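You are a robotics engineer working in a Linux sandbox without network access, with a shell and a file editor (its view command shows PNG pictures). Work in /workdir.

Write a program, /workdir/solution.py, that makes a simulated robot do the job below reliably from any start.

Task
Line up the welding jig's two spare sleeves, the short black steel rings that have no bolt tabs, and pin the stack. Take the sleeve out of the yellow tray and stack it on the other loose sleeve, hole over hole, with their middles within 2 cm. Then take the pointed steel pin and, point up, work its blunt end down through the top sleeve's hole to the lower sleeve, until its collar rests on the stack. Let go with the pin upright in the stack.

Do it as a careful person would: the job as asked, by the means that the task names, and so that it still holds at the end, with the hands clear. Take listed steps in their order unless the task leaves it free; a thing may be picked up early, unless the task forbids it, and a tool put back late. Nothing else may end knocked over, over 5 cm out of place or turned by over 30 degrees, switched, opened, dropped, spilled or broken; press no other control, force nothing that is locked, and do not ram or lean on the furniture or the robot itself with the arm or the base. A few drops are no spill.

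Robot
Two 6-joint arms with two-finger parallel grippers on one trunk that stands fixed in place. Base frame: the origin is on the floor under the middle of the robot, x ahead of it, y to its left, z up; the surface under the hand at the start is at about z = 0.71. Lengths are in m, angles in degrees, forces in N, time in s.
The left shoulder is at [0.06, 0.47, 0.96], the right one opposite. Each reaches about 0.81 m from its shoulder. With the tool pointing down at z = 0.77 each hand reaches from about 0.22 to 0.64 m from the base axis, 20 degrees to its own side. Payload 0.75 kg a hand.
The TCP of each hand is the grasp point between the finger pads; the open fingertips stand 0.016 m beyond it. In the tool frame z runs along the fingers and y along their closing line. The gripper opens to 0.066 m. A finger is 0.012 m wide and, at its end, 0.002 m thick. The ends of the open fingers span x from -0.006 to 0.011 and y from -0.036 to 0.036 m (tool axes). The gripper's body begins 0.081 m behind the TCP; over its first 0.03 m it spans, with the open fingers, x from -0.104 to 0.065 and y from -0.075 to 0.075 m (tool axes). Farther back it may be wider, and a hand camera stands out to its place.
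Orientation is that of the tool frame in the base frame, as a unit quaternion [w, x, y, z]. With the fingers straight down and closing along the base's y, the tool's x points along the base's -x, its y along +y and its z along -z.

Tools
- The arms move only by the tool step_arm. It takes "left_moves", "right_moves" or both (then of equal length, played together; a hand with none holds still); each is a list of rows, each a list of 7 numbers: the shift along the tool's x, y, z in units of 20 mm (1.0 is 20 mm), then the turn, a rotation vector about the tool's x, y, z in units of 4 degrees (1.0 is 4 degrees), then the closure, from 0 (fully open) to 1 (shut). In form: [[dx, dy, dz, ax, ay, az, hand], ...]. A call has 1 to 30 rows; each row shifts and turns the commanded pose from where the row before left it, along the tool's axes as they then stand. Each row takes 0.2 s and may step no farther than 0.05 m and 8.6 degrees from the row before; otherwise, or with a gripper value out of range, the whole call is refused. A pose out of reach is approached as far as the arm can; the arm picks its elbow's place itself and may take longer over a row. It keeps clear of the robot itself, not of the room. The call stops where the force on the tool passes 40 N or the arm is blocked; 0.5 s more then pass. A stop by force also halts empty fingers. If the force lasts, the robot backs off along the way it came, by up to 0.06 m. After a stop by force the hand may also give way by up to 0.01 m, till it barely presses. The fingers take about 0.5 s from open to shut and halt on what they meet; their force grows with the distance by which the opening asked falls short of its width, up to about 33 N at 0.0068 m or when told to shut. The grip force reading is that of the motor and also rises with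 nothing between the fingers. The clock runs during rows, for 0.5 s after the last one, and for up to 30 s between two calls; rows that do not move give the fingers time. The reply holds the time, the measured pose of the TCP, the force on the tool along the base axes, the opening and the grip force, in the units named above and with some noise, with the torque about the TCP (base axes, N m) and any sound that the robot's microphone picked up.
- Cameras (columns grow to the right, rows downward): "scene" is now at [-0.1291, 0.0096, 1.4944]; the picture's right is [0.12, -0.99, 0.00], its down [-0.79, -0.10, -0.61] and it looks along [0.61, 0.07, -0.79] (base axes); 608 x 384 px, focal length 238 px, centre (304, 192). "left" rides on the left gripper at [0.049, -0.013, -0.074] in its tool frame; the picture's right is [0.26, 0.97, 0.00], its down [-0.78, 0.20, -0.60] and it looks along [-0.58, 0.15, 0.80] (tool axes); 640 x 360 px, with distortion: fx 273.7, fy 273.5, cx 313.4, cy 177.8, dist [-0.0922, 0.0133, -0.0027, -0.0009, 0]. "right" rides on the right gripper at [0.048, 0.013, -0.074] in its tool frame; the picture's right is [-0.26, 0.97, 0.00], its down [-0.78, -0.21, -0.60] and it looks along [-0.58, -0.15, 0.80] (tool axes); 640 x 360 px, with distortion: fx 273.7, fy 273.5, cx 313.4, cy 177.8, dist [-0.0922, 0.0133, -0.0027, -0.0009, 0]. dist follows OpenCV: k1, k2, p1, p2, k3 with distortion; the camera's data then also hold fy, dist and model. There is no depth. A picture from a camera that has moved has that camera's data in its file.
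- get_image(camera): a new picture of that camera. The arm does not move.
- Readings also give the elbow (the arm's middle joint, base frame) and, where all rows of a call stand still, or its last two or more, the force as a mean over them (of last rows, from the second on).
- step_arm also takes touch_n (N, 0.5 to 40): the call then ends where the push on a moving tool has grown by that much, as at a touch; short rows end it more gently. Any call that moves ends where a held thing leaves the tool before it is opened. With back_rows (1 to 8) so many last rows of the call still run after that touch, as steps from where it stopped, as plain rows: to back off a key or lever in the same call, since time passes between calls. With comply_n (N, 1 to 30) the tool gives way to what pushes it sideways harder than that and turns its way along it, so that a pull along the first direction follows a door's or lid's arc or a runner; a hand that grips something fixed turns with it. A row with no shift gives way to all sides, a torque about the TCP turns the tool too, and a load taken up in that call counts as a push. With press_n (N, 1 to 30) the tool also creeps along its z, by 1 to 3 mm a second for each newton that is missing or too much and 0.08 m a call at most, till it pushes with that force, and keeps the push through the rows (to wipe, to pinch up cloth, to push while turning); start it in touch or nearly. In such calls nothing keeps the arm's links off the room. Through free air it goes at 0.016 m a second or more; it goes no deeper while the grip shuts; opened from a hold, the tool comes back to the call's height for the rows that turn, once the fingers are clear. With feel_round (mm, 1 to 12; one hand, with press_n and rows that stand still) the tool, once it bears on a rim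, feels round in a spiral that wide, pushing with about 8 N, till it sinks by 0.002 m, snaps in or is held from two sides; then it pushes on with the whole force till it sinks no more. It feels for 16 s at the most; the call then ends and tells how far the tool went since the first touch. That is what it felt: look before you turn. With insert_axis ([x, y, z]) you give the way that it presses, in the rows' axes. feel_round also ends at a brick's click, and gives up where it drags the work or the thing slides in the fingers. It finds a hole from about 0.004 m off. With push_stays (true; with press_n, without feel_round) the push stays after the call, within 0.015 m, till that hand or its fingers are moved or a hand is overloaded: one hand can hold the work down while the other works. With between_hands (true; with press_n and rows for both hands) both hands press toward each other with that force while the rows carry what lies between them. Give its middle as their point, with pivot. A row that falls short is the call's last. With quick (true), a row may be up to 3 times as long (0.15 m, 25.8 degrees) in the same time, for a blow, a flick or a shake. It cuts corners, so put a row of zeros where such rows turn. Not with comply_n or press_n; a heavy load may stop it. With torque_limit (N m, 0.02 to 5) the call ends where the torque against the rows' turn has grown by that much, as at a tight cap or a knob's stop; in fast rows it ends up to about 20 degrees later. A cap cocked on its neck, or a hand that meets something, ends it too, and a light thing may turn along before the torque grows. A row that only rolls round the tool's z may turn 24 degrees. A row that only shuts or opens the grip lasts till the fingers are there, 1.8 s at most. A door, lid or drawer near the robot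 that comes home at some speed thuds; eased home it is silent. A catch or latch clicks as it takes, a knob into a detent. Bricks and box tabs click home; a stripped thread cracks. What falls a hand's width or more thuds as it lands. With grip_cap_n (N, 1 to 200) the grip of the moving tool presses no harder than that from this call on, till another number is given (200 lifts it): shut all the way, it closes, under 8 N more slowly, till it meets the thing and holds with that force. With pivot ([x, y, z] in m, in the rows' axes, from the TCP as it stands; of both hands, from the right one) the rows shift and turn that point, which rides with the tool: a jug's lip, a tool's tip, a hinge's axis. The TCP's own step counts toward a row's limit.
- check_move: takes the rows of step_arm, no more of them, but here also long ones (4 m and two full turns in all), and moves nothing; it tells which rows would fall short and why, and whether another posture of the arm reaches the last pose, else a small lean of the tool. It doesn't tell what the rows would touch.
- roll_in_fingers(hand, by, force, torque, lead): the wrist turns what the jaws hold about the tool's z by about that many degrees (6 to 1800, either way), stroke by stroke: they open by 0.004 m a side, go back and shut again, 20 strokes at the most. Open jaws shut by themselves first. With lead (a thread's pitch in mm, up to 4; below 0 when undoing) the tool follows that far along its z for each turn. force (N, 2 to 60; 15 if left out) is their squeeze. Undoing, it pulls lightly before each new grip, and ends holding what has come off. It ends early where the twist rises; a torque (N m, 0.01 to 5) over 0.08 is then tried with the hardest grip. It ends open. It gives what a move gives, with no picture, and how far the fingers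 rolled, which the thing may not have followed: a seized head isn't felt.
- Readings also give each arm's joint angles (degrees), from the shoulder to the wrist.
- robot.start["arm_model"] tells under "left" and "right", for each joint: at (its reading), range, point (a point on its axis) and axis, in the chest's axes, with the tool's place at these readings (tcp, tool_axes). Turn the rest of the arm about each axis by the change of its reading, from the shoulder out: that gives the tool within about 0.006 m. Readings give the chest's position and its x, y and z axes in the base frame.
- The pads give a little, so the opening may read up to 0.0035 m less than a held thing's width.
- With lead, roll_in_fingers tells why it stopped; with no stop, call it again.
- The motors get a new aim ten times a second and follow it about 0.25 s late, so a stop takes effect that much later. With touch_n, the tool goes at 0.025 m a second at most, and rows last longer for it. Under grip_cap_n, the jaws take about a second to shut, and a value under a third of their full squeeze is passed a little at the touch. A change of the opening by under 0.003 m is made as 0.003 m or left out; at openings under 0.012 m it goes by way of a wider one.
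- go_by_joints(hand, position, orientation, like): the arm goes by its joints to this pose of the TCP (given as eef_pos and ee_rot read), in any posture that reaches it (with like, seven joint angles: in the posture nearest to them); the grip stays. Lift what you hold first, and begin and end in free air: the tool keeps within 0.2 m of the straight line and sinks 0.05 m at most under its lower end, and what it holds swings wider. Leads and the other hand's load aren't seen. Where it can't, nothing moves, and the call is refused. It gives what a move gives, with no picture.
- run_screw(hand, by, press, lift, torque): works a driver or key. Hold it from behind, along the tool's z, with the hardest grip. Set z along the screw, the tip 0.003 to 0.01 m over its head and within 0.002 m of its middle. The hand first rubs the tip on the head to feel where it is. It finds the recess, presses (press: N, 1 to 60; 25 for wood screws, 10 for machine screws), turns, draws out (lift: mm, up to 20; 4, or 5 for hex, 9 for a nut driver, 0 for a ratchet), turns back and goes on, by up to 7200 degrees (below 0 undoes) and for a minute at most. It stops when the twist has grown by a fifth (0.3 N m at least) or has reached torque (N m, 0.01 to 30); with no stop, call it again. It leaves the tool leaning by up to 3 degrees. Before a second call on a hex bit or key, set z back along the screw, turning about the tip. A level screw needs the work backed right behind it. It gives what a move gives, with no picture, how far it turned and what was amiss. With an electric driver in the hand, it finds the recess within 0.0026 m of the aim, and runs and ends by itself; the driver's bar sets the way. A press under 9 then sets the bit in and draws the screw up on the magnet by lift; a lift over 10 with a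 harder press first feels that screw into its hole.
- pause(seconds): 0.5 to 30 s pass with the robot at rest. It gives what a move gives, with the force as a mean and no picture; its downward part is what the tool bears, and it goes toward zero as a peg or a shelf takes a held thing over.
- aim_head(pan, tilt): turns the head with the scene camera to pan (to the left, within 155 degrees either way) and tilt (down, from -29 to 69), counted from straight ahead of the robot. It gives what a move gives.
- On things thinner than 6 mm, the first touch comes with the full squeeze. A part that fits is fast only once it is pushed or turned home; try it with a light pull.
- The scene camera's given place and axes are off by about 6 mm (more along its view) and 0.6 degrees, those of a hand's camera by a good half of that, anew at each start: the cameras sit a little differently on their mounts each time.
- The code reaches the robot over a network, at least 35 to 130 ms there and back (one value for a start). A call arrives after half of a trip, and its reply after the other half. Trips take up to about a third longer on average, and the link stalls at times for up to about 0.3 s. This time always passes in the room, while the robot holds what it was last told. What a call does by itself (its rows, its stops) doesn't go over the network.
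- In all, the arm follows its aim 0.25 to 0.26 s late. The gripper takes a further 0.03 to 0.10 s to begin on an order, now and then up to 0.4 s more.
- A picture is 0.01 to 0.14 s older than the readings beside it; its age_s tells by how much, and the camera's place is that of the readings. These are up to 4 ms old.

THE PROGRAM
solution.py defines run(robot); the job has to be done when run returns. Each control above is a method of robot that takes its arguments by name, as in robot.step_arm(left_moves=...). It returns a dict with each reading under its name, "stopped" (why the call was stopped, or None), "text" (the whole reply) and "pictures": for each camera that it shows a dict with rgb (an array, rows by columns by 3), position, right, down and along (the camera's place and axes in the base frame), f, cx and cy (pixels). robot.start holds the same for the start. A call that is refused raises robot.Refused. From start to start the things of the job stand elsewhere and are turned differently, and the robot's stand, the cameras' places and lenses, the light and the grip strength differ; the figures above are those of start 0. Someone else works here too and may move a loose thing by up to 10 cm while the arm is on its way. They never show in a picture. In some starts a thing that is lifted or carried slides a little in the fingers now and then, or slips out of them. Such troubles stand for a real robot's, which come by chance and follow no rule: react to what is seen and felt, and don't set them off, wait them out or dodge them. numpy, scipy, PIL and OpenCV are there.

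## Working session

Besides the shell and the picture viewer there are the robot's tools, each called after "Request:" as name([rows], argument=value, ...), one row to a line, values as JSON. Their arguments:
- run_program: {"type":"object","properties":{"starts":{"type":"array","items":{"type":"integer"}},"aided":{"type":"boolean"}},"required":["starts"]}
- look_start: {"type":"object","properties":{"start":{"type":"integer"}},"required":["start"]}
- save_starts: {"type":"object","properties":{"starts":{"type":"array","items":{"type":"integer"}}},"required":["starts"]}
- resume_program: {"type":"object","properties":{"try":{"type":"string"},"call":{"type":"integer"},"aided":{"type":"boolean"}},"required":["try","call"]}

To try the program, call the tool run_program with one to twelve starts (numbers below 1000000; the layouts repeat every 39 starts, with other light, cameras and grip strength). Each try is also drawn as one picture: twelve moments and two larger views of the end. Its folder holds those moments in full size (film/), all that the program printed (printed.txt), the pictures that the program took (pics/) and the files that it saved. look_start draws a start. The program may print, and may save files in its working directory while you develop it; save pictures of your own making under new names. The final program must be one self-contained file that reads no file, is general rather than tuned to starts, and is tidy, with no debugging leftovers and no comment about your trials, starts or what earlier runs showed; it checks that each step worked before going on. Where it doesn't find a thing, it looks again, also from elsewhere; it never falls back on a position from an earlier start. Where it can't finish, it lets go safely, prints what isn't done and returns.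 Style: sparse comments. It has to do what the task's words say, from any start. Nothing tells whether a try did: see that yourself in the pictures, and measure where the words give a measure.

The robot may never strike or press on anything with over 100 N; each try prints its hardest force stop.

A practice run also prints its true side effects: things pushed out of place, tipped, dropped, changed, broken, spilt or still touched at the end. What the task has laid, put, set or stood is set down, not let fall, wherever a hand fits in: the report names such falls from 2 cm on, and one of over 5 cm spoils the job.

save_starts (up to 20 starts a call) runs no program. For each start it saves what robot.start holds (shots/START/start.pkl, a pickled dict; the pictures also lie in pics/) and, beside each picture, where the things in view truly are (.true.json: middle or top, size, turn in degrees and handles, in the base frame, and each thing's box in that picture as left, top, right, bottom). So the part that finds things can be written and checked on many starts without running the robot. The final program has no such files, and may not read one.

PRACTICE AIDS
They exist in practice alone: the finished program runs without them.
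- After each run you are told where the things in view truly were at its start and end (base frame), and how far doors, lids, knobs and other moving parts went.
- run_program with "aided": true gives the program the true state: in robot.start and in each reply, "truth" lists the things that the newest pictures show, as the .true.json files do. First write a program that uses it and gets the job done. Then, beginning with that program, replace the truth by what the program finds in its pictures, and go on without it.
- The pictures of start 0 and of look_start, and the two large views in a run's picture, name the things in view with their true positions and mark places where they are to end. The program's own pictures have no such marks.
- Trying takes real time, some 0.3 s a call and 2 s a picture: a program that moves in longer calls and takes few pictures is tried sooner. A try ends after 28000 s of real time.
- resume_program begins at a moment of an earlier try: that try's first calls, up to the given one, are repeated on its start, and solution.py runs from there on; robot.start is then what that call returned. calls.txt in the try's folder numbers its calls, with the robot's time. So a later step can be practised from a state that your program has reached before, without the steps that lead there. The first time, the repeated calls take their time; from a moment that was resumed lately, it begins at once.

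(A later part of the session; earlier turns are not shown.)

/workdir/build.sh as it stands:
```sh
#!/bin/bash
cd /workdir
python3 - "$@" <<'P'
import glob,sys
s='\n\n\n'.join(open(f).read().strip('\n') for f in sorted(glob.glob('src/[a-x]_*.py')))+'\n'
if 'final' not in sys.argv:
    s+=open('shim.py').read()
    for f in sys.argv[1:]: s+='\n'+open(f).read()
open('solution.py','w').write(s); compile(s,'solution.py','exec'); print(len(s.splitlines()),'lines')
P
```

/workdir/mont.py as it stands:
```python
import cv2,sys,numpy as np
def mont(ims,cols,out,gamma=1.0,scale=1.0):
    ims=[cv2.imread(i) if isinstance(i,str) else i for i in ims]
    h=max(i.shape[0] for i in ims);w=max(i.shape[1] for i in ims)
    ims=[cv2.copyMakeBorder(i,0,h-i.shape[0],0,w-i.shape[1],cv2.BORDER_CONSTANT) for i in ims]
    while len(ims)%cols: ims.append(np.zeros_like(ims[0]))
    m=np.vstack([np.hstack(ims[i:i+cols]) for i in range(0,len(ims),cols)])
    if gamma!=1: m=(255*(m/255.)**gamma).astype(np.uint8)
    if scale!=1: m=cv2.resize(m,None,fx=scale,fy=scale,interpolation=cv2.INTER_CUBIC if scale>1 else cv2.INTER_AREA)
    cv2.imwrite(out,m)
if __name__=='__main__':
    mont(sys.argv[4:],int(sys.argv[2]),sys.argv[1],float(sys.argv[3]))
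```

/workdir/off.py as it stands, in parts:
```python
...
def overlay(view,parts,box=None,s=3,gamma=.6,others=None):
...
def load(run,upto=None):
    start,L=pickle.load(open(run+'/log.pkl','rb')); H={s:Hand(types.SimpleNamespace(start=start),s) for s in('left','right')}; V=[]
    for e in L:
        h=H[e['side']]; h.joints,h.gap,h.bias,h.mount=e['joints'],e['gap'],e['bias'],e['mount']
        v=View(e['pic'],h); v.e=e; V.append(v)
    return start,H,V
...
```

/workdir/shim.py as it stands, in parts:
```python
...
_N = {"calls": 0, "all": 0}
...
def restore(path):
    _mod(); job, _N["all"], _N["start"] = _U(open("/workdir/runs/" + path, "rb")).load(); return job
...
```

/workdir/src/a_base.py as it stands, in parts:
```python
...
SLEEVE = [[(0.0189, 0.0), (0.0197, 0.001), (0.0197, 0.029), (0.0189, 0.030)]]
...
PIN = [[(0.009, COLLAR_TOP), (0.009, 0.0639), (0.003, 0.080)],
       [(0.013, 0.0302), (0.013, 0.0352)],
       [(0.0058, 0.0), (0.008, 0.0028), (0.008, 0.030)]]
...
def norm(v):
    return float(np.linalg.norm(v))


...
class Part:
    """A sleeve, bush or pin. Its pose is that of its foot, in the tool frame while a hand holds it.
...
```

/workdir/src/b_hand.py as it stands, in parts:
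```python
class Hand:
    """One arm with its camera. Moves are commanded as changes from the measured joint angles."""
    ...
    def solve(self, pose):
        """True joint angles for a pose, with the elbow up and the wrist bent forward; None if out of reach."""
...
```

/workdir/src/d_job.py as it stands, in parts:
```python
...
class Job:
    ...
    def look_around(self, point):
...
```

Request:
run_program(starts=[0,23,19,28,6,13,17,11,5,30,36,2], aided=true)

```text
start 0: the program ran to its end; ended at 182 s after 170 calls; force stops 0; side effects: none; picture: runs/025_start0/film.png
truly, at the start (base frame, m): spare bush middle [0.33, 0.23, 0.729], turned -90.0 degrees; spare bush middle [0.345, -0.086, 0.725], turned -35.0 degrees; locating pin middle [0.53, 0.18, 0.75], turned -90.0 degrees; pin tray middle [0.35, 0.23, 0.727], turned -90.0 degrees; shim middle [0.5, -0.215, 0.711], turned -65.0 degrees; gusset bracket middle [0.65, 0.2, 0.728], turned -78.0 degrees; shim middle [0.61, -0.275, 0.712], turned -125.0 degrees; front right hand clamp middle [0.773, -0.068, 1.195], turned to -0.0 degrees (shut 0.0, open 75.0)
truly, at the end (base frame, m): spare bush middle [0.344, -0.087, 0.755], turned -61.0 degrees; spare bush middle [0.345, -0.086, 0.725], turned -35.0 degrees; locating pin middle [0.344, -0.088, 0.78], turned -124.0 degrees; shim middle [0.5, -0.215, 0.711], turned -65.0 degrees; pin tray middle [0.35, 0.23, 0.727], turned -90.0 degrees; shim middle [0.61, -0.275, 0.712], turned -125.0 degrees; gusset bracket middle [0.65, 0.2, 0.728], turned -78.0 degrees
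truly, parts that move: front right hand clamp turns from 0 (shut) to 75 (open) degrees: -0 at the start, -0 to -0 on the way, -0 at the end
Done: the sleeves are stacked and pinned.

start 23: the program ran to its end; ended at 179 s after 171 calls; force stops 0; side effects: none; picture: runs/025_start23/film.png
truly, at the start (base frame, m): spare bush middle [0.43, 0.23, 0.729], turned -90.0 degrees; spare bush middle [0.421, -0.059, 0.725], turned 48.0 degrees; locating pin middle [0.63, 0.18, 0.75], turned -90.0 degrees; pin tray middle [0.45, 0.23, 0.727], turned -90.0 degrees
truly, at the end (base frame, m): spare bush middle [0.421, -0.061, 0.755], turned -146.0 degrees; spare bush middle [0.421, -0.059, 0.725], turned 48.0 degrees; locating pin middle [0.421, -0.06, 0.78], turned -119.0 degrees; shim middle [0.6, -0.215, 0.711], turned -65.0 degrees; pin tray middle [0.45, 0.23, 0.727], turned -90.0 degrees; shim middle [0.71, -0.275, 0.712], turned -125.0 degrees
Done: the sleeves are stacked and pinned.

start 19: the program ran to its end; ended at 189 s after 178 calls; force stops 0; side effects: none; picture: runs/025_start19/film.png
truly, at the start (base frame, m): spare bush middle [0.23, 0.18, 0.729], turned -90.0 degrees; spare bush middle [0.344, -0.161, 0.725], turned -139.0 degrees; locating pin middle [0.43, 0.13, 0.75], turned -90.0 degrees; pin tray middle [0.25, 0.18, 0.727], turned -90.0 degrees; shim middle [0.4, -0.265, 0.711], turned -65.0 degrees; gusset bracket middle [0.55, 0.15, 0.728], turned -78.0 degrees; shim middle [0.51, -0.325, 0.712], turned -125.0 degrees; front right hand clamp middle [0.673, -0.119, 1.195], turned to -0.0 degrees (shut 0.0, open 75.0)
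truly, at the end (base frame, m): spare bush middle [0.344, -0.162, 0.755], turned 22.0 degrees; spare bush middle [0.344, -0.161, 0.725], turned -139.0 degrees; locating pin middle [0.344, -0.162, 0.78], turned -154.0 degrees; shim middle [0.4, -0.265, 0.711], turned -65.0 degrees; shim middle [0.51, -0.325, 0.712], turned -125.0 degrees; pin tray middle [0.25, 0.18, 0.727], turned -90.0 degrees; gusset bracket middle [0.55, 0.15, 0.728], turned -78.0 degrees
truly, parts that move: front right hand clamp turns from 0 (shut) to 75 (open) degrees: -0 at the start, -0 to -0 on the way, -0 at the end
Done: the sleeves are stacked and pinned.

start 28: the program ran to its end; ended at 189 s after 168 calls; force stops 0; side effects: none; picture: runs/025_start28/film.png
truly, at the start (base frame, m): spare bush middle [0.28, 0.18, 0.729], turned -90.0 degrees; spare bush middle [0.338, -0.166, 0.725], turned 19.0 degrees; locating pin middle [0.48, 0.13, 0.75], turned -90.0 degrees; pin tray middle [0.3, 0.18, 0.727], turned -90.0 degrees; shim middle [0.45, -0.265, 0.711], turned -65.0 degrees; gusset bracket middle [0.6, 0.15, 0.728], turned -78.0 degrees; shim middle [0.56, -0.325, 0.712], turned -125.0 degrees; front right hand clamp middle [0.723, -0.119, 1.195], turned to -0.0 degrees (shut 0.0, open 75.0)
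truly, at the end (base frame, m): spare bush middle [0.337, -0.167, 0.755], turned -33.0 degrees; spare bush middle [0.338, -0.166, 0.725], turned 19.0 degrees; locating pin middle [0.336, -0.167, 0.78], turned -157.0 degrees; shim middle [0.45, -0.265, 0.711], turned -65.0 degrees; shim middle [0.56, -0.325, 0.712], turned -125.0 degrees; pin tray middle [0.3, 0.18, 0.727], turned -90.0 degrees; gusset bracket middle [0.6, 0.15, 0.728], turned -78.0 degrees
truly, parts that move: front right hand clamp turns from 0 (shut) to 75 (open) degrees: -0 at the start, -0 to -0 on the way, -0 at the end
Done: the sleeves are stacked and pinned.

start 6: the program ran to its end; ended at 166 s after 159 calls; force stops 0; side effects: none; picture: runs/025_start6/film.png
truly, at the start (base frame, m): spare bush middle [0.33, 0.13, 0.729], turned -90.0 degrees; spare bush middle [0.46, -0.107, 0.725], turned 0.0 degrees; locating pin middle [0.53, 0.08, 0.75], turned -90.0 degrees; pin tray middle [0.35, 0.13, 0.727], turned -90.0 degrees; shim middle [0.5, -0.315, 0.711], turned -65.0 degrees; gusset bracket middle [0.65, 0.1, 0.728], turned -78.0 degrees; shim middle [0.61, -0.375, 0.712], turned -125.0 degrees; front right hand clamp middle [0.773, -0.169, 1.195], turned to -0.0 degrees (shut 0.0, open 75.0)
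truly, at the end (base frame, m): spare bush middle [0.459, -0.108, 0.755], turned -141.0 degrees; spare bush middle [0.46, -0.107, 0.725], turned 0.0 degrees; locating pin middle [0.459, -0.108, 0.78], turned -137.0 degrees; pin tray middle [0.35, 0.13, 0.727], turned -90.0 degrees; shim middle [0.5, -0.315, 0.711], turned -65.0 degrees; shim middle [0.61, -0.375, 0.712], turned -125.0 degrees
truly, parts that move: front right hand clamp turns from 0 (shut) to 75 (open) degrees: -0 at the start, -0 to -0 on the way, -0 at the end
Done: the sleeves are stacked and pinned.

start 13: the program ran to its end; ended at 511 s after 728 calls; force stops 0; side effects: pin tipped; picture: runs/025_start13/film.png
truly, at the start (base frame, m): spare bush middle [0.23, 0.13, 0.729], turned -90.0 degrees; spare bush middle [0.228, -0.082, 0.725], turned -116.0 degrees; locating pin middle [0.43, 0.08, 0.75], turned -90.0 degrees; shim middle [0.4, -0.315, 0.711], turned -65.0 degrees; pin tray middle [0.25, 0.13, 0.727], turned -90.0 degrees; front right hand clamp middle [0.673, -0.169, 1.195], turned to -0.0 degrees (shut 0.0, open 75.0); shim middle [0.51, -0.375, 0.712], turned -125.0 degrees; gusset bracket middle [0.55, 0.1, 0.728], turned -78.0 degrees
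truly, at the end (base frame, m): spare bush middle [0.228, -0.084, 0.755], turned -80.0 degrees; spare bush middle [0.228, -0.082, 0.725], turned -116.0 degrees; locating pin middle [0.355, -0.079, 0.722], turned -163.0 degrees; pin tray middle [0.25, 0.13, 0.727], turned -90.0 degrees; shim middle [0.4, -0.315, 0.711], turned -65.0 degrees; shim middle [0.51, -0.375, 0.712], turned -125.0 degrees; gusset bracket middle [0.55, 0.1, 0.728], turned -78.0 degrees
truly, parts that move: front right hand clamp turns from 0 (shut) to 75 (open) degrees: -0 at the start, -0 to -0 on the way, -0 at the end
advance: a part is not where it was
advance: the left arm did not get there: out of reach
recover: the held part is not where it was in the fingers
advance: there is no clear way
advance: a part was not found again
advance: a part was not found again
advance: a part was not found again
advance: there is no clear way
advance: there is no clear way
advance: there is no clear way
advance: there is no clear way
advance: there is no clear way
advance: there is no clear way
advance: there is no clear way
advance: there is no clear way
advance: there is no clear way
advance: there is no clear way
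Not done: the sleeves are neither stacked nor pinned.

start 17: the program ran to its end; ended at 168 s after 157 calls; force stops 0; side effects: none; picture: runs/025_start17/film.png
truly, at the start (base frame, m): spare bush middle [0.28, 0.23, 0.729], turned -90.0 degrees; spare bush middle [0.273, 0.044, 0.725], turned -144.0 degrees; locating pin middle [0.48, 0.18, 0.75], turned -90.0 degrees; pin tray middle [0.3, 0.23, 0.727], turned -90.0 degrees; shim middle [0.45, -0.215, 0.711], turned -65.0 degrees; gusset bracket middle [0.6, 0.2, 0.728], turned -78.0 degrees; shim middle [0.56, -0.275, 0.712], turned -125.0 degrees
truly, at the end (base frame, m): spare bush middle [0.273, 0.041, 0.755], turned -62.0 degrees; spare bush middle [0.273, 0.044, 0.725], turned -144.0 degrees; locating pin middle [0.273, 0.041, 0.78], turned -119.0 degrees; pin tray middle [0.3, 0.23, 0.727], turned -90.0 degrees; shim middle [0.45, -0.215, 0.711], turned -65.0 degrees; gusset bracket middle [0.6, 0.2, 0.728], turned -78.0 degrees; shim middle [0.56, -0.275, 0.712], turned -125.0 degrees
Done: the sleeves are stacked and pinned.

start 11: the program ran to its end; ended at 223 s after 220 calls; force stops 0; side effects: none; picture: runs/025_start11/film.png
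truly, at the start (base frame, m): spare bush middle [0.23, 0.18, 0.729], turned -90.0 degrees; spare bush middle [0.344, -0.012, 0.725], turned -77.0 degrees; locating pin middle [0.43, 0.13, 0.75], turned -90.0 degrees; pin tray middle [0.25, 0.18, 0.727], turned -90.0 degrees; shim middle [0.4, -0.265, 0.711], turned -65.0 degrees; gusset bracket middle [0.55, 0.15, 0.728], turned -78.0 degrees; shim middle [0.51, -0.325, 0.712], turned -125.0 degrees
truly, at the end (base frame, m): spare bush middle [0.343, -0.013, 0.755], turned 2.0 degrees; spare bush middle [0.344, -0.012, 0.725], turned -77.0 degrees; locating pin middle [0.344, -0.014, 0.78], turned -102.0 degrees; pin tray middle [0.25, 0.18, 0.727], turned -90.0 degrees; gusset bracket middle [0.55, 0.15, 0.728], turned -78.0 degrees; shim middle [0.4, -0.265, 0.711], turned -65.0 degrees; shim middle [0.51, -0.325, 0.712], turned -125.0 degrees
advance: the left arm did not get there: stopped in row 1 (left hand): the held thing left the tool; the commanded pose is now the measured one
Done: the sleeves are stacked and pinned.

start 5: the program ran to its end; ended at 173 s after 156 calls; force stops 0; side effects: none; picture: runs/025_start5/film.png
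truly, at the start (base frame, m): spare bush middle [0.28, 0.23, 0.729], turned -90.0 degrees; spare bush middle [0.423, -0.058, 0.725], turned -35.0 degrees; locating pin middle [0.48, 0.18, 0.75], turned -90.0 degrees; pin tray middle [0.3, 0.23, 0.727], turned -90.0 degrees; gusset bracket middle [0.6, 0.2, 0.728], turned -78.0 degrees; shim middle [0.45, -0.215, 0.711], turned -65.0 degrees; shim middle [0.56, -0.275, 0.712], turned -125.0 degrees
truly, at the end (base frame, m): spare bush middle [0.422, -0.058, 0.755], turned -39.0 degrees; spare bush middle [0.423, -0.058, 0.725], turned -35.0 degrees; locating pin middle [0.423, -0.058, 0.78], turned -130.0 degrees; shim middle [0.45, -0.215, 0.711], turned -65.0 degrees; shim middle [0.56, -0.275, 0.712], turned -125.0 degrees; pin tray middle [0.3, 0.23, 0.727], turned -90.0 degrees; gusset bracket middle [0.6, 0.2, 0.728], turned -78.0 degrees
Done: the sleeves are stacked and pinned.

start 30: the program ran to its end; ended at 191 s after 170 calls; force stops 0; side effects: none; picture: runs/025_start30/film.png
truly, at the start (base frame, m): spare bush middle [0.38, 0.08, 0.729], turned -90.0 degrees; spare bush middle [0.364, -0.138, 0.725], turned 109.0 degrees; locating pin middle [0.58, 0.03, 0.75], turned -90.0 degrees; pin tray middle [0.4, 0.08, 0.727], turned -90.0 degrees; shim middle [0.55, -0.365, 0.711], turned -65.0 degrees; gusset bracket middle [0.7, 0.05, 0.728], turned -78.0 degrees
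truly, at the end (base frame, m): spare bush middle [0.364, -0.138, 0.755], turned -153.0 degrees; spare bush middle [0.364, -0.138, 0.725], turned 109.0 degrees; locating pin middle [0.364, -0.138, 0.78], turned -113.0 degrees; pin tray middle [0.4, 0.08, 0.727], turned -90.0 degrees; shim middle [0.55, -0.365, 0.711], turned -65.0 degrees; gusset bracket middle [0.7, 0.05, 0.728], turned -78.0 degrees
Done: the sleeves are stacked and pinned.

start 36: the program ran to its end; ended at 169 s after 156 calls; force stops 0; side effects: none; picture: runs/025_start36/film.png
truly, at the start (base frame, m): spare bush middle [0.38, 0.28, 0.729], turned -90.0 degrees; spare bush middle [0.507, -0.038, 0.725], turned 158.0 degrees; locating pin middle [0.58, 0.23, 0.75], turned -90.0 degrees; shim middle [0.55, -0.165, 0.711], turned -65.0 degrees; pin tray middle [0.4, 0.28, 0.727], turned -90.0 degrees; shim middle [0.66, -0.225, 0.712], turned -125.0 degrees
truly, at the end (base frame, m): spare bush middle [0.507, -0.039, 0.755], turned -48.0 degrees; spare bush middle [0.507, -0.038, 0.725], turned 158.0 degrees; locating pin middle [0.508, -0.039, 0.78], turned -144.0 degrees; shim middle [0.55, -0.165, 0.711], turned -65.0 degrees; shim middle [0.66, -0.225, 0.712], turned -125.0 degrees; pin tray middle [0.4, 0.28, 0.727], turned -90.0 degrees
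Done: the sleeves are stacked and pinned.

start 2: the program ran to its end; ended at 179 s after 173 calls; force stops 0; side effects: none; picture: runs/025_start2/film.png
truly, at the start (base frame, m): spare bush middle [0.23, 0.18, 0.729], turned -90.0 degrees; spare bush middle [0.312, -0.146, 0.725], turned -78.0 degrees; locating pin middle [0.43, 0.13, 0.75], turned -90.0 degrees; shim middle [0.4, -0.265, 0.711], turned -65.0 degrees; pin tray middle [0.25, 0.18, 0.727], turned -90.0 degrees; shim middle [0.51, -0.325, 0.712], turned -125.0 degrees; gusset bracket middle [0.55, 0.15, 0.728], turned -78.0 degrees; front right hand clamp middle [0.673, -0.119, 1.195], turned to -0.0 degrees (shut 0.0, open 75.0)
truly, at the end (base frame, m): spare bush middle [0.311, -0.147, 0.755], turned 21.0 degrees; spare bush middle [0.312, -0.146, 0.725], turned -78.0 degrees; locating pin middle [0.311, -0.147, 0.78], turned -145.0 degrees; shim middle [0.4, -0.265, 0.711], turned -65.0 degrees; shim middle [0.51, -0.325, 0.712], turned -125.0 degrees; pin tray middle [0.25, 0.18, 0.727], turned -90.0 degrees; gusset bracket middle [0.55, 0.15, 0.728], turned -78.0 degrees
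truly, parts that move: front right hand clamp turns from 0 (shut) to 75 (open) degrees: -0 at the start, -0 to -0 on the way, -0 at the end
Done: the sleeves are stacked and pinned.
```

```bash
cd /workdir && head -120 runs/025_start13/dev.txt; echo; cat runs/025_start11/dev.txt
```

```text
== advance, call 0
cal True [-0.   -0.05  0.09  2.21  0.42 -3.36]
survey [('pin', [424.0, 74.0, 707.0]), ('upper', [224.0, 127.0, 710.0]), ('lower', [219.0, -86.0, 706.0]), ('?', [422.0, -6.0, 708.0]), ('?', [423.0, 74.0, 708.0])]
== advance, call 25
plan left (22.0, -154.5)
    grip 0.056 0.056
  v12 upper [225.4 127.2 712.6] m 0.87 
  v13 upper [225.4 127.1 712.1] m 0.75 
    move 7 [ 0.96  0.1   0.18 -0.05 -0.09 -0.  ]
  v14 upper [225.2 127.2 711.7] m 0.68 
    move 0 [ 0.77  0.13 -0.21 -0.05 -0.08 -0.  ]
    grip 0 0.0425
    lift 8
  v15 held [ 9.6  0.2 22.4] ax [20.1 -0. ] m [0.81, 0.81, 0.81, 0.81, 0.17, 0.81] gap 0.0425 z 726.6
plan left (20.1, -144.0)
  v16 held [10.2  0.2 21.9] ax [22.2 -0. ] m [0.81, 0.82, 0.36, 0.42, 0.15, 0.81] gap 0.0425 z 762.9
  v16 lower [220.2 -84.4 708. ] m 0.93 rel [-8.13 22.61 24.9 ]
  v17 held [10.2  0.2 21.9] ax [22.2 -0. ] m [0.89] gap 0.0425 z 753.9
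  v17 lower [220.2 -85.2 707.5] m 0.60 rel [-4.03 -0.31 16.42]
    move 1 [-0.09  0.49 -0.54  0.01  0.06  0.12]
  v18 held [10.2  0.2 21.9] ax [22.2 -0. ] m [0.76, 0.76, 0.45, 0.47, 0.37, 0.76] gap 0.0425 z 744.0
  v18 lower [220.4 -84.9 707.4] m 0.71 rel [-0.14 -0.79  6.57]
    sink 12 [-0.58  1.95  0.21  0.51 -0.11 -0.14] lag 0.17 -0.23
  v19 held [ 9.8  0.1 22.2] ax [22.1  0.1] m [0.82, 0.82, 0.37, 0.36, 0.27, 0.81] gap 0.0425 z 737.1
    grip 0.066 0.0655
  v20 upper [220.6 -87.2 737.3] m 0.90 
  v20 lower [220.1 -85.1 707.4] m 0.76 
== advance, call 251
plan left (18.0, -47.4)
    grip 0.034 0.0335
  v21 pin [424.7  73.  706. ] m 1.00 
  v22 pin [424.5  73.6 706.4] m 0.97 
    move 1 [ 0.83  0.15  1.13 -0.04 -0.08  0.06]
  v23 pin [424.3  73.9 707.1] m 0.98 
    move 0 [ 0.18  0.84  1.77 -0.4  -0.5   0.06]
    grip 0 0.017
    lift 13
  v24 held [20.4  0.4 54.2] ax [18.8  0.3] m [0.95] gap 0.0170 z 752.7
plan left (18.8, -73.9)
  v25 held [20.5  0.3 54. ] ax [18.9  0.3] m [0.66, 0.66, 0.66, 0.18, 0.19, 0.66] gap 0.0170 z 799.3
  v25 upper [219.  -87.  738.6] m 0.98 rel [-39.88  11.89  30.78]
  ! track a part is not where it was view 25 call 317
  ! advance a part is not where it was view 25 call 317
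== recover, call 317
    lift 0
  v26 held [20.5  0.3 54. ] ax [19.   0.3] m [0.65, 0.65, 0.66, 0.2, 0.21, 0.65] gap 0.0170 z 799.3
== advance, call 318
  ! travel the left arm did not get there: out of reach view 27 call 332
  ! search the left arm did not get there: out of reach view 27 call 332
  ! advance the left arm did not get there: out of reach view 27 call 332
== recover, call 332
    lift 0
  ! track_held the held part is not where it was in the fingers view 28 call 333
  ! recover the held part is not where it was in the fingers view 28 call 333
== recover, call 333
    lift 0
put_aside pin
  spot [ 0.33 -0.05  0.71]
plan left (19.0, -62.6)
    sink 31 [-0.12  0.15 21.06 -0.18  0.01  0.29] lag -1.07 -1.07
    grip 0.066 0.066
== advance, call 372
  sightings 3 []
  sightings 15 [(0.54, [569.0, -187.0, 738.0], [0.7, 0.7, -0.2]), (0.52, [630.0, -153.0, 732.0], [0.7, 0.7, -0.1])]
  sightings 1 []
  ! travel there is no clear way view 44 call 429
  ! search there is no clear way view 44 call 429
  ! advance there is no clear way view 44 call 429
== recover, call 429
== advance, call 429
  sightings 3 []
  sightings 15 []
  ! search a part was not found again view 59 call 479
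  ! advance a part was not found again view 59 call 479
== recover, call 479
== advance, call 479
  sightings 3 []
  sightings 15 []
  ! search a part was not found again view 74 call 529
  ! advance a part was not found again view 74 call 529
== recover, call 529
== advance, call 529
  sightings 3 []
  sightings 15 [(0.58, [626.0, -152.0, 733.0], [0.8, 0.6, -0.1]), (0.51, [621.0, -103.0, 731.0], [0.8, 0.5, -0.1])]
  sightings 1 []
  sightings 1 []
  ! search a part was not found again view 91 call 587
  ! advance a part was not found again view 91 call 587
== recover, call 587
== advance, call 587
  sightings 3 []
  sightings 15 [(1.0, [220.0, -85.0, 722.0], [-0.0, 0.0, -1.0])]
  sightings 15 [(1.0, [220.0, -85.0, 722.0], [-0.0, 0.0, -1.0])]
search lower [220. -85. 722.] [-0.  0. -1.] 0.0 view 106
== advance, call 637
  ! travel there is no clear way view 108 call 646
  ! search there is no clear way view 108 call 646
  ! advance there is no clear way view 108 call 646
== recover, call 646
== advance, call 646
  ! travel there is no clear way view 110 call 655
  ! search there is no clear way view 110 call 655
  ! advance there is no clear way view 110 call 655
== recover, call 655
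== advance, call 655
  ! travel there is no clear way view 112 call 664
  ! search there is no clear way view 112 call 664
  ! advance there is no clear way view 112 call 664
== recover, call 664
== advance, call 664
  ! travel there is no clear way view 114 call 673
  ! search there is no clear way view 114 call 673
  ! advance there is no clear way view 114 call 673
== recover, call 673
== advance, call 673
  ! travel there is no clear way view 116 call 682
  ! search there is no clear way view 116 call 682
  ! advance there is no clear way view 116 call 682
== recover, call 682
== advance, call 682

== advance, call 0
cal True [-0.   -0.03  0.08  1.87  0.37 -1.  ]
survey [('pin', [425.0, 124.0, 707.0]), ('upper', [225.0, 177.0, 710.0]), ('lower', [336.0, -17.0, 708.0]), ('?', [423.0, 44.0, 708.0]), ('?', [424.0, 124.0, 708.0])]
== advance, call 25
plan left (14.0, -150.6)
    grip 0.056 0.056
  v12 upper [226.3 176.1 713.2] m 0.80 
  v13 upper [226.  175.9 712.7] m 0.64 
    move 3 [ 0.87 -0.6   0.85 -0.19 -0.16  0.05]
  v14 upper [225.9 175.5 712.1] m 0.63 
    move 0 [ 0.77 -0.99  0.25 -0.18 -0.15  0.05]
    grip 0 0.0422
    lift 8
  v15 held [ 6.9  0.1 22.3] ax [12.8 -0.1] m [0.63, 0.63, 0.63, 0.64, 0.31, 0.63] gap 0.0422 z 726.1
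plan left (12.8, -60.4)
  v16 held [ 6.9  0.1 22.3] ax [12.8 -0.1] m [1.0] gap 0.0422 z 764.6
  v16 lower [335.2 -18.  709.2] m 0.96 rel [-51.1  -22.55  25.42]
  v17 held [ 6.9  0.1 22.3] ax [12.8 -0.1] m [1.0] gap 0.0422 z 756.5
  v17 lower [336.4 -17.2 707.7] m 0.95 rel [-1.32 -3.27 18.82]
    move 2 [-0.15 -0.96  1.34 -0.17 -0.05 -0.26]
  v18 held [ 6.9  0.1 22.3] ax [12.8 -0.1] m [1.0] gap 0.0422 z 742.4
  v18 lower [336.4 -17.  707.7] m 0.96 rel [0.19 0.77 4.69]
    sink 12 [-1.5   2.75 -0.65  0.53  0.27  0.05] lag 0.21 -0.10
  v19 held [ 7.1  0.1 22.3] ax [13.8 -0.1] m [1.0] gap 0.0422 z 738.3
    grip 0.066 0.066
  v20 upper [337.8 -19.6 738.6] m 0.98 
  v20 lower [336.6 -17.3 707.7] m 1.00 
== advance, call 82
plan left (18.0, -43.5)
    grip 0.034 0.034
  v21 pin [426.2 122.4 706.1] m 0.97 
  v22 pin [426.  123.  706.5] m 0.97 
    move 1 [ 0.06 -0.41 -0.45 -0.19 -0.14 -0.13]
  v23 pin [425.2 123.4 707. ] m 0.99 
    move 0 [-0.77  0.06  0.11 -0.3  -0.17 -0.13]
    grip 0 0.0168
    lift 14
  v24 held [24.4 -0.2 76.4] ax [13.9  0.6] m [0.2, 0.22, 0.77, 0.77, 0.77, 0.77] gap 0.0169 z 729.8
  ! lift the left arm did not get there: stopped in row 1 (left hand): the held thing left the tool; the commanded pose is now the measured one view 24 call 112
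  ! advance the left arm did not get there: stopped in row 1 (left hand): the held thing left the tool; the commanded pose is now the measured one view 24 call 112
== recover, call 112
    grip 0.066 0.066
== advance, call 114
  sightings 6 [(0.88, [425.0, 125.0, 747.0], [0.0, 0.0, 1.0])]
  sightings 6 [(0.88, [425.0, 125.0, 747.0], [0.0, 0.0, 1.0])]
search pin [425. 125. 747.] [0. 0. 1.] 0.0358 view 30
== advance, call 140
plan left (18.0, -43.4)
    grip 0.034 0.034
  v31 pin [426.1 122.9 706. ] m 0.98 
  v32 pin [425.7 123.4 706.5] m 0.98 
    move 1 [ 0.26  0.62  0.77  0.09 -0.   -0.09]
  v33 pin [425.3 123.6 707. ] m 0.99 
    move 0 [-0.22  0.99  1.29 -0.04 -0.09 -0.09]
    grip 0 0.0169
    lift 14
  v34 held [22.3  0.4 54.6] ax [18.8  0.1] m [0.99] gap 0.0169 z 750.6
plan left (18.8, -60.4)
  v35 held [22.4  0.3 54.6] ax [19.   0.2] m [0.98] gap 0.0169 z 802.6
  v35 upper [337.3 -20.3 739.8] m 0.94 rel [-42.32   0.6   32.82]
  v35 lower [336.7 -18.1 707.7] m 1.00 rel [-41.69  -1.65  64.94]
  v36 held [22.3  0.4 54.6] ax [18.8  0.1] m [0.98] gap 0.0169 z 786.8
  v36 upper [338.4 -20.2 738.9] m 0.91 rel [-4.81 -1.35 17.84]
  v36 lower [336.7 -18.1 707.7] m 0.91 rel [-3.03 -3.5  49.11]
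    move 1 [-0.21  0.7  -0.26 -0.03  0.02  0.12]
  v37 held [22.3  0.4 54.5] ax [18.8  0.1] m [0.99] gap 0.0169 z 775.3
  v37 upper [338.2 -19.9 738.8] m 0.98 rel [ 0.47 -1.07  6.45]
  v37 lower [336.7 -18.1 707.7] m 0.98 rel [ 1.98 -2.87 37.6 ]
    sink 17 [-0.22  1.89  8.13  0.01 -0.19 -0.06] lag 0.49 0.42
    sink 19 [-0.72  2.18  1.64  0.2   0.03 -0.01] lag 0.77 0.44
  v38 held [22.3  0.6 54.3] ax [18.7 -0.2] m [0.98] gap 0.0169 z 737.4
    grip 0.066 0.0658
  v39 pin [337.6 -20.4 736.9] m 0.95 
  v39 upper [336.  -18.  739.1] m 0.96 
  v39 lower [337.1 -17.7 707.7] m 1.00 
== advance, call 219
```

View /workdir/runs/025_start13/film.png

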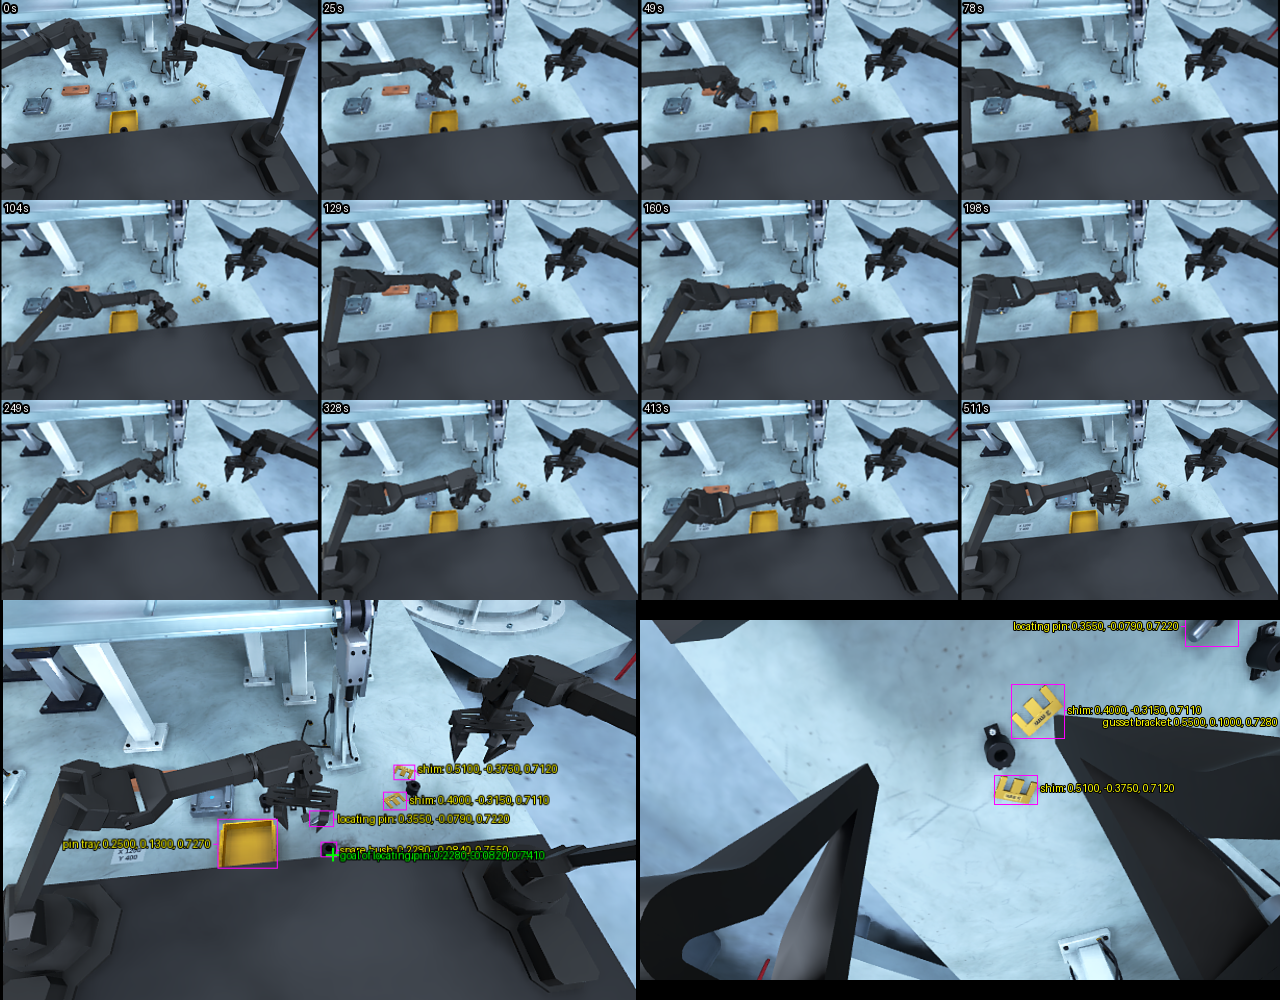

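```bash
cd /workdir && cat > t30.py <<'P'
from off import *
# last fit of each part per view, 2 columns
run=sys.argv[1]; st,H,V=load('runs/'+run); ims=[]
for i in map(int,sys.argv[2:]):
    v=V[i]; h=v.hand; parts=[]; seen=[]
    for name,local,held,m,_ in sorted(v.e['fits'],key=lambda f:-f[3]):
        if any(n==name and hd==held and (held or norm(l[:3,3]-local[:3,3])<.02) for n,hd,l in seen): continue
        seen.append((name,held,local))
        p=Part(PIN if name=='pin' else SLEEVE,local); p.holder=h if held else None; parts.append(p); print(i,name,held,round(m,2),local[:3,3]*1e3)
    h.joints,h.bias,h.mount=v.e['joints'],v.e['bias'],v.e['mount']
    im=overlay(v,parts[:4],s=1 if len(sys.argv)>8 else 2,others=[]); im=cv2.resize(im,(800,450),interpolation=cv2.INTER_AREA) if len(sys.argv)<=8 else im
    cv2.putText(im,str(i),(5,20),0,.7,(0,255,255),2); ims.append(im)
if len(ims)%2: ims.append(ims[0]*0)
cv2.imwrite('v/a.png',np.vstack([np.hstack(ims[i:i+2]) for i in range(0,len(ims),2)]))
P
python3 t30.py 025_start13 14 17 25 27 28 29; grep -n "out of reach" runs/025_start13/calls.txt | head -3; sed -n 328,336p runs/025_start13/calls.txt | cut -c1-400
```

```text
14 sleeve False 0.68 [225.22 127.16 711.73]
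17 sleeve True 0.89 [ 9.86  0.19 22.17]
17 sleeve False 0.6 [220.18 -85.2  707.48]
25 sleeve False 0.98 [219.02 -87.02 738.55]
25 pin True 0.66 [20.5   0.33 54.01]
25 sleeve False 0.38 [228.44 -91.52 707.43]
28 pin True 0.23 [17.8   1.84 56.36]
29 sleeve False 0.36 [226.34 -98.79 710.53]
29 sleeve False 0.29 [205.08 -83.49 715.33]
29 sleeve False 0.11 [185.23 -55.97 735.61]
29 sleeve False 0.09 [ 187.69 -126.99  738.75]
29 sleeve False 0.09 [220.24 -87.54 769.53]
328 149.0 s step_arm
329 149.1 s get_image
330 149.2 s check_move
331 149.3 s check_move
332 151.4 s step_arm
333 151.5 s get_image
334 151.9 s check_move
335 152.0 s check_move
336 152.1 s check_move
```

View /workdir/v/a.png

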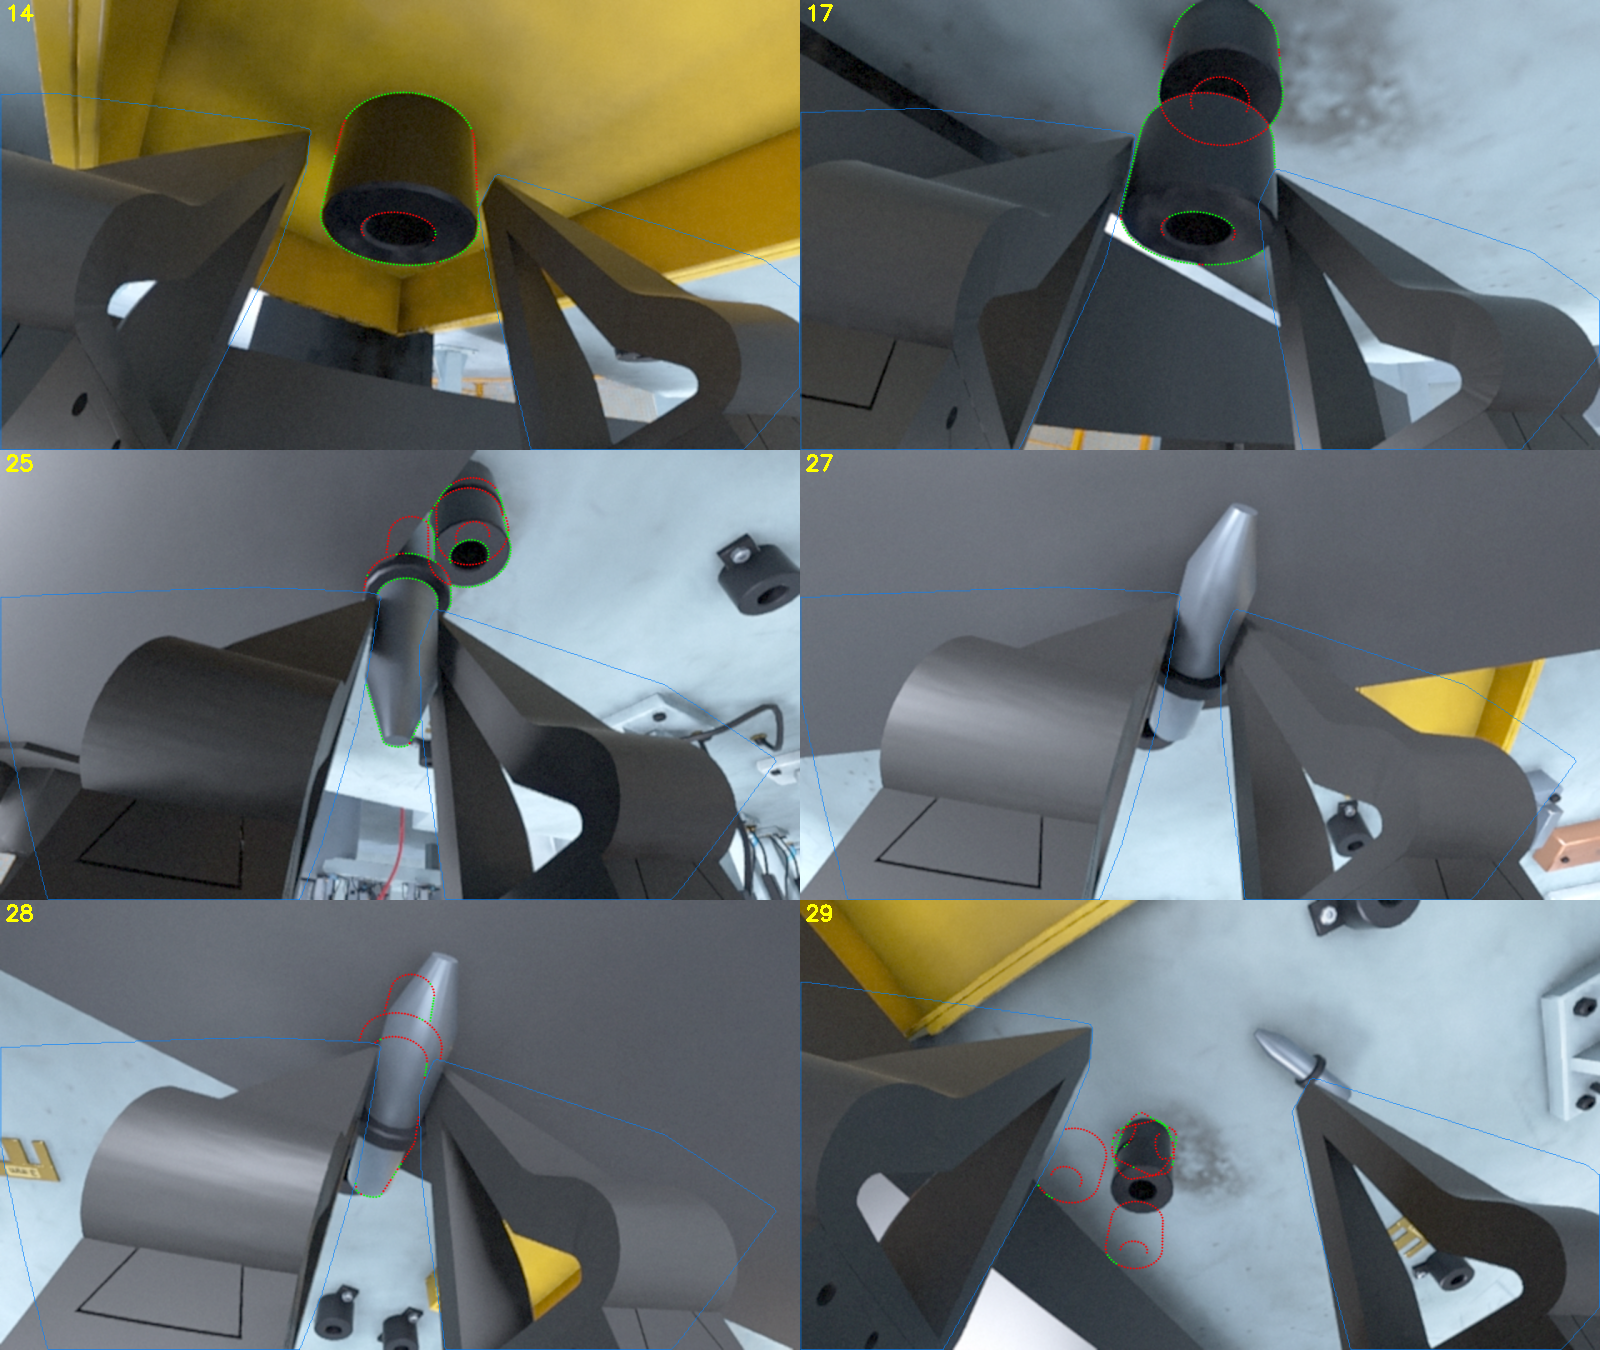

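```bash
cd /workdir && cat > exp8.py <<'P'
def experiment(robot):
    job = restore("025_start13/ck_646.pkl"); hand = job.hand
    cm = robot._r.check_move
    acc = Hand.accepts
    def a(self, poses, margin=0.005):
        r = acc(self, poses, margin)
        print(len(poses), [p[:3,3].round(3).tolist() for p in poses], [None if self.solve(p) is None else np.degrees(self.solve(p)).round().tolist() for p in poses][-2:], r, "" if r else _N["last"]["text"][:330].replace("\n"," | "))
        return r
    Hand.accepts = a
    print(np.degrees(hand.limits), np.degrees(hand.joints))
    try: job.look_around(job.pin.middle)
    except Trouble as t: print(t)
P
./build.sh exp8.py
```

```text
1319 lines
```

Request:
resume_program(try="025_start13", call=646, aided=true)

```text
start 13: the program ran to its end; ended at 459 s after 9 calls; force stops 0; side effects: pin tipped; picture: runs/026_start13/film.png
truly, at the start (base frame, m): spare bush middle [0.23, 0.13, 0.729], turned -90.0 degrees; spare bush middle [0.228, -0.082, 0.725], turned -116.0 degrees; locating pin middle [0.43, 0.08, 0.75], turned -90.0 degrees; shim middle [0.4, -0.315, 0.711], turned -65.0 degrees; pin tray middle [0.25, 0.13, 0.727], turned -90.0 degrees; front right hand clamp middle [0.673, -0.169, 1.195], turned to -0.0 degrees (shut 0.0, open 75.0); shim middle [0.51, -0.375, 0.712], turned -125.0 degrees; gusset bracket middle [0.55, 0.1, 0.728], turned -78.0 degrees
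truly, at the end (base frame, m): spare bush middle [0.228, -0.084, 0.755], turned -80.0 degrees; spare bush middle [0.228, -0.082, 0.725], turned -116.0 degrees; locating pin middle [0.355, -0.079, 0.722], turned -163.0 degrees; pin tray middle [0.25, 0.13, 0.727], turned -90.0 degrees; shim middle [0.4, -0.315, 0.711], turned -65.0 degrees; shim middle [0.51, -0.375, 0.712], turned -125.0 degrees; gusset bracket middle [0.55, 0.1, 0.728], turned -78.0 degrees
truly, parts that move: front right hand clamp turns from 0 (shut) to 75 (open) degrees: -0 at the start, -0 to -0 on the way, -0 at the end
[[-175.  175.]
 [-104.   70.]
 [   2.  178.]
 [-175.  175.]
 [-105.  126.]
 [-175.  175.]] [68.07 46.22 58.8   6.02 80.64 56.87]
1 [[0.27, 0.065, 0.85]] [[63.0, 35.0, 80.0, -0.0, 75.0, -0.0]] True 
3 [[0.231, -0.029, 0.85], [0.27, 0.065, 0.85], [0.27, 0.065, 0.85]] [[63.0, 35.0, 80.0, -0.0, 75.0, -0.0], [63.0, 35.0, 80.0, -0.0, 75.0, -0.0]] True 
1 [[0.233, -0.029, 0.85]] [[68.0, 46.0, 59.0, 8.0, 81.0, 53.0]] True 
3 [[0.269, 0.059, 0.851], [0.233, -0.029, 0.85], [0.233, -0.029, 0.85]] [[68.0, 46.0, 59.0, 8.0, 81.0, 53.0], [68.0, 46.0, 59.0, 8.0, 81.0, 53.0]] True 
1 [[0.267, -0.099, 0.85]] [None] True 
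there is no clear way
```

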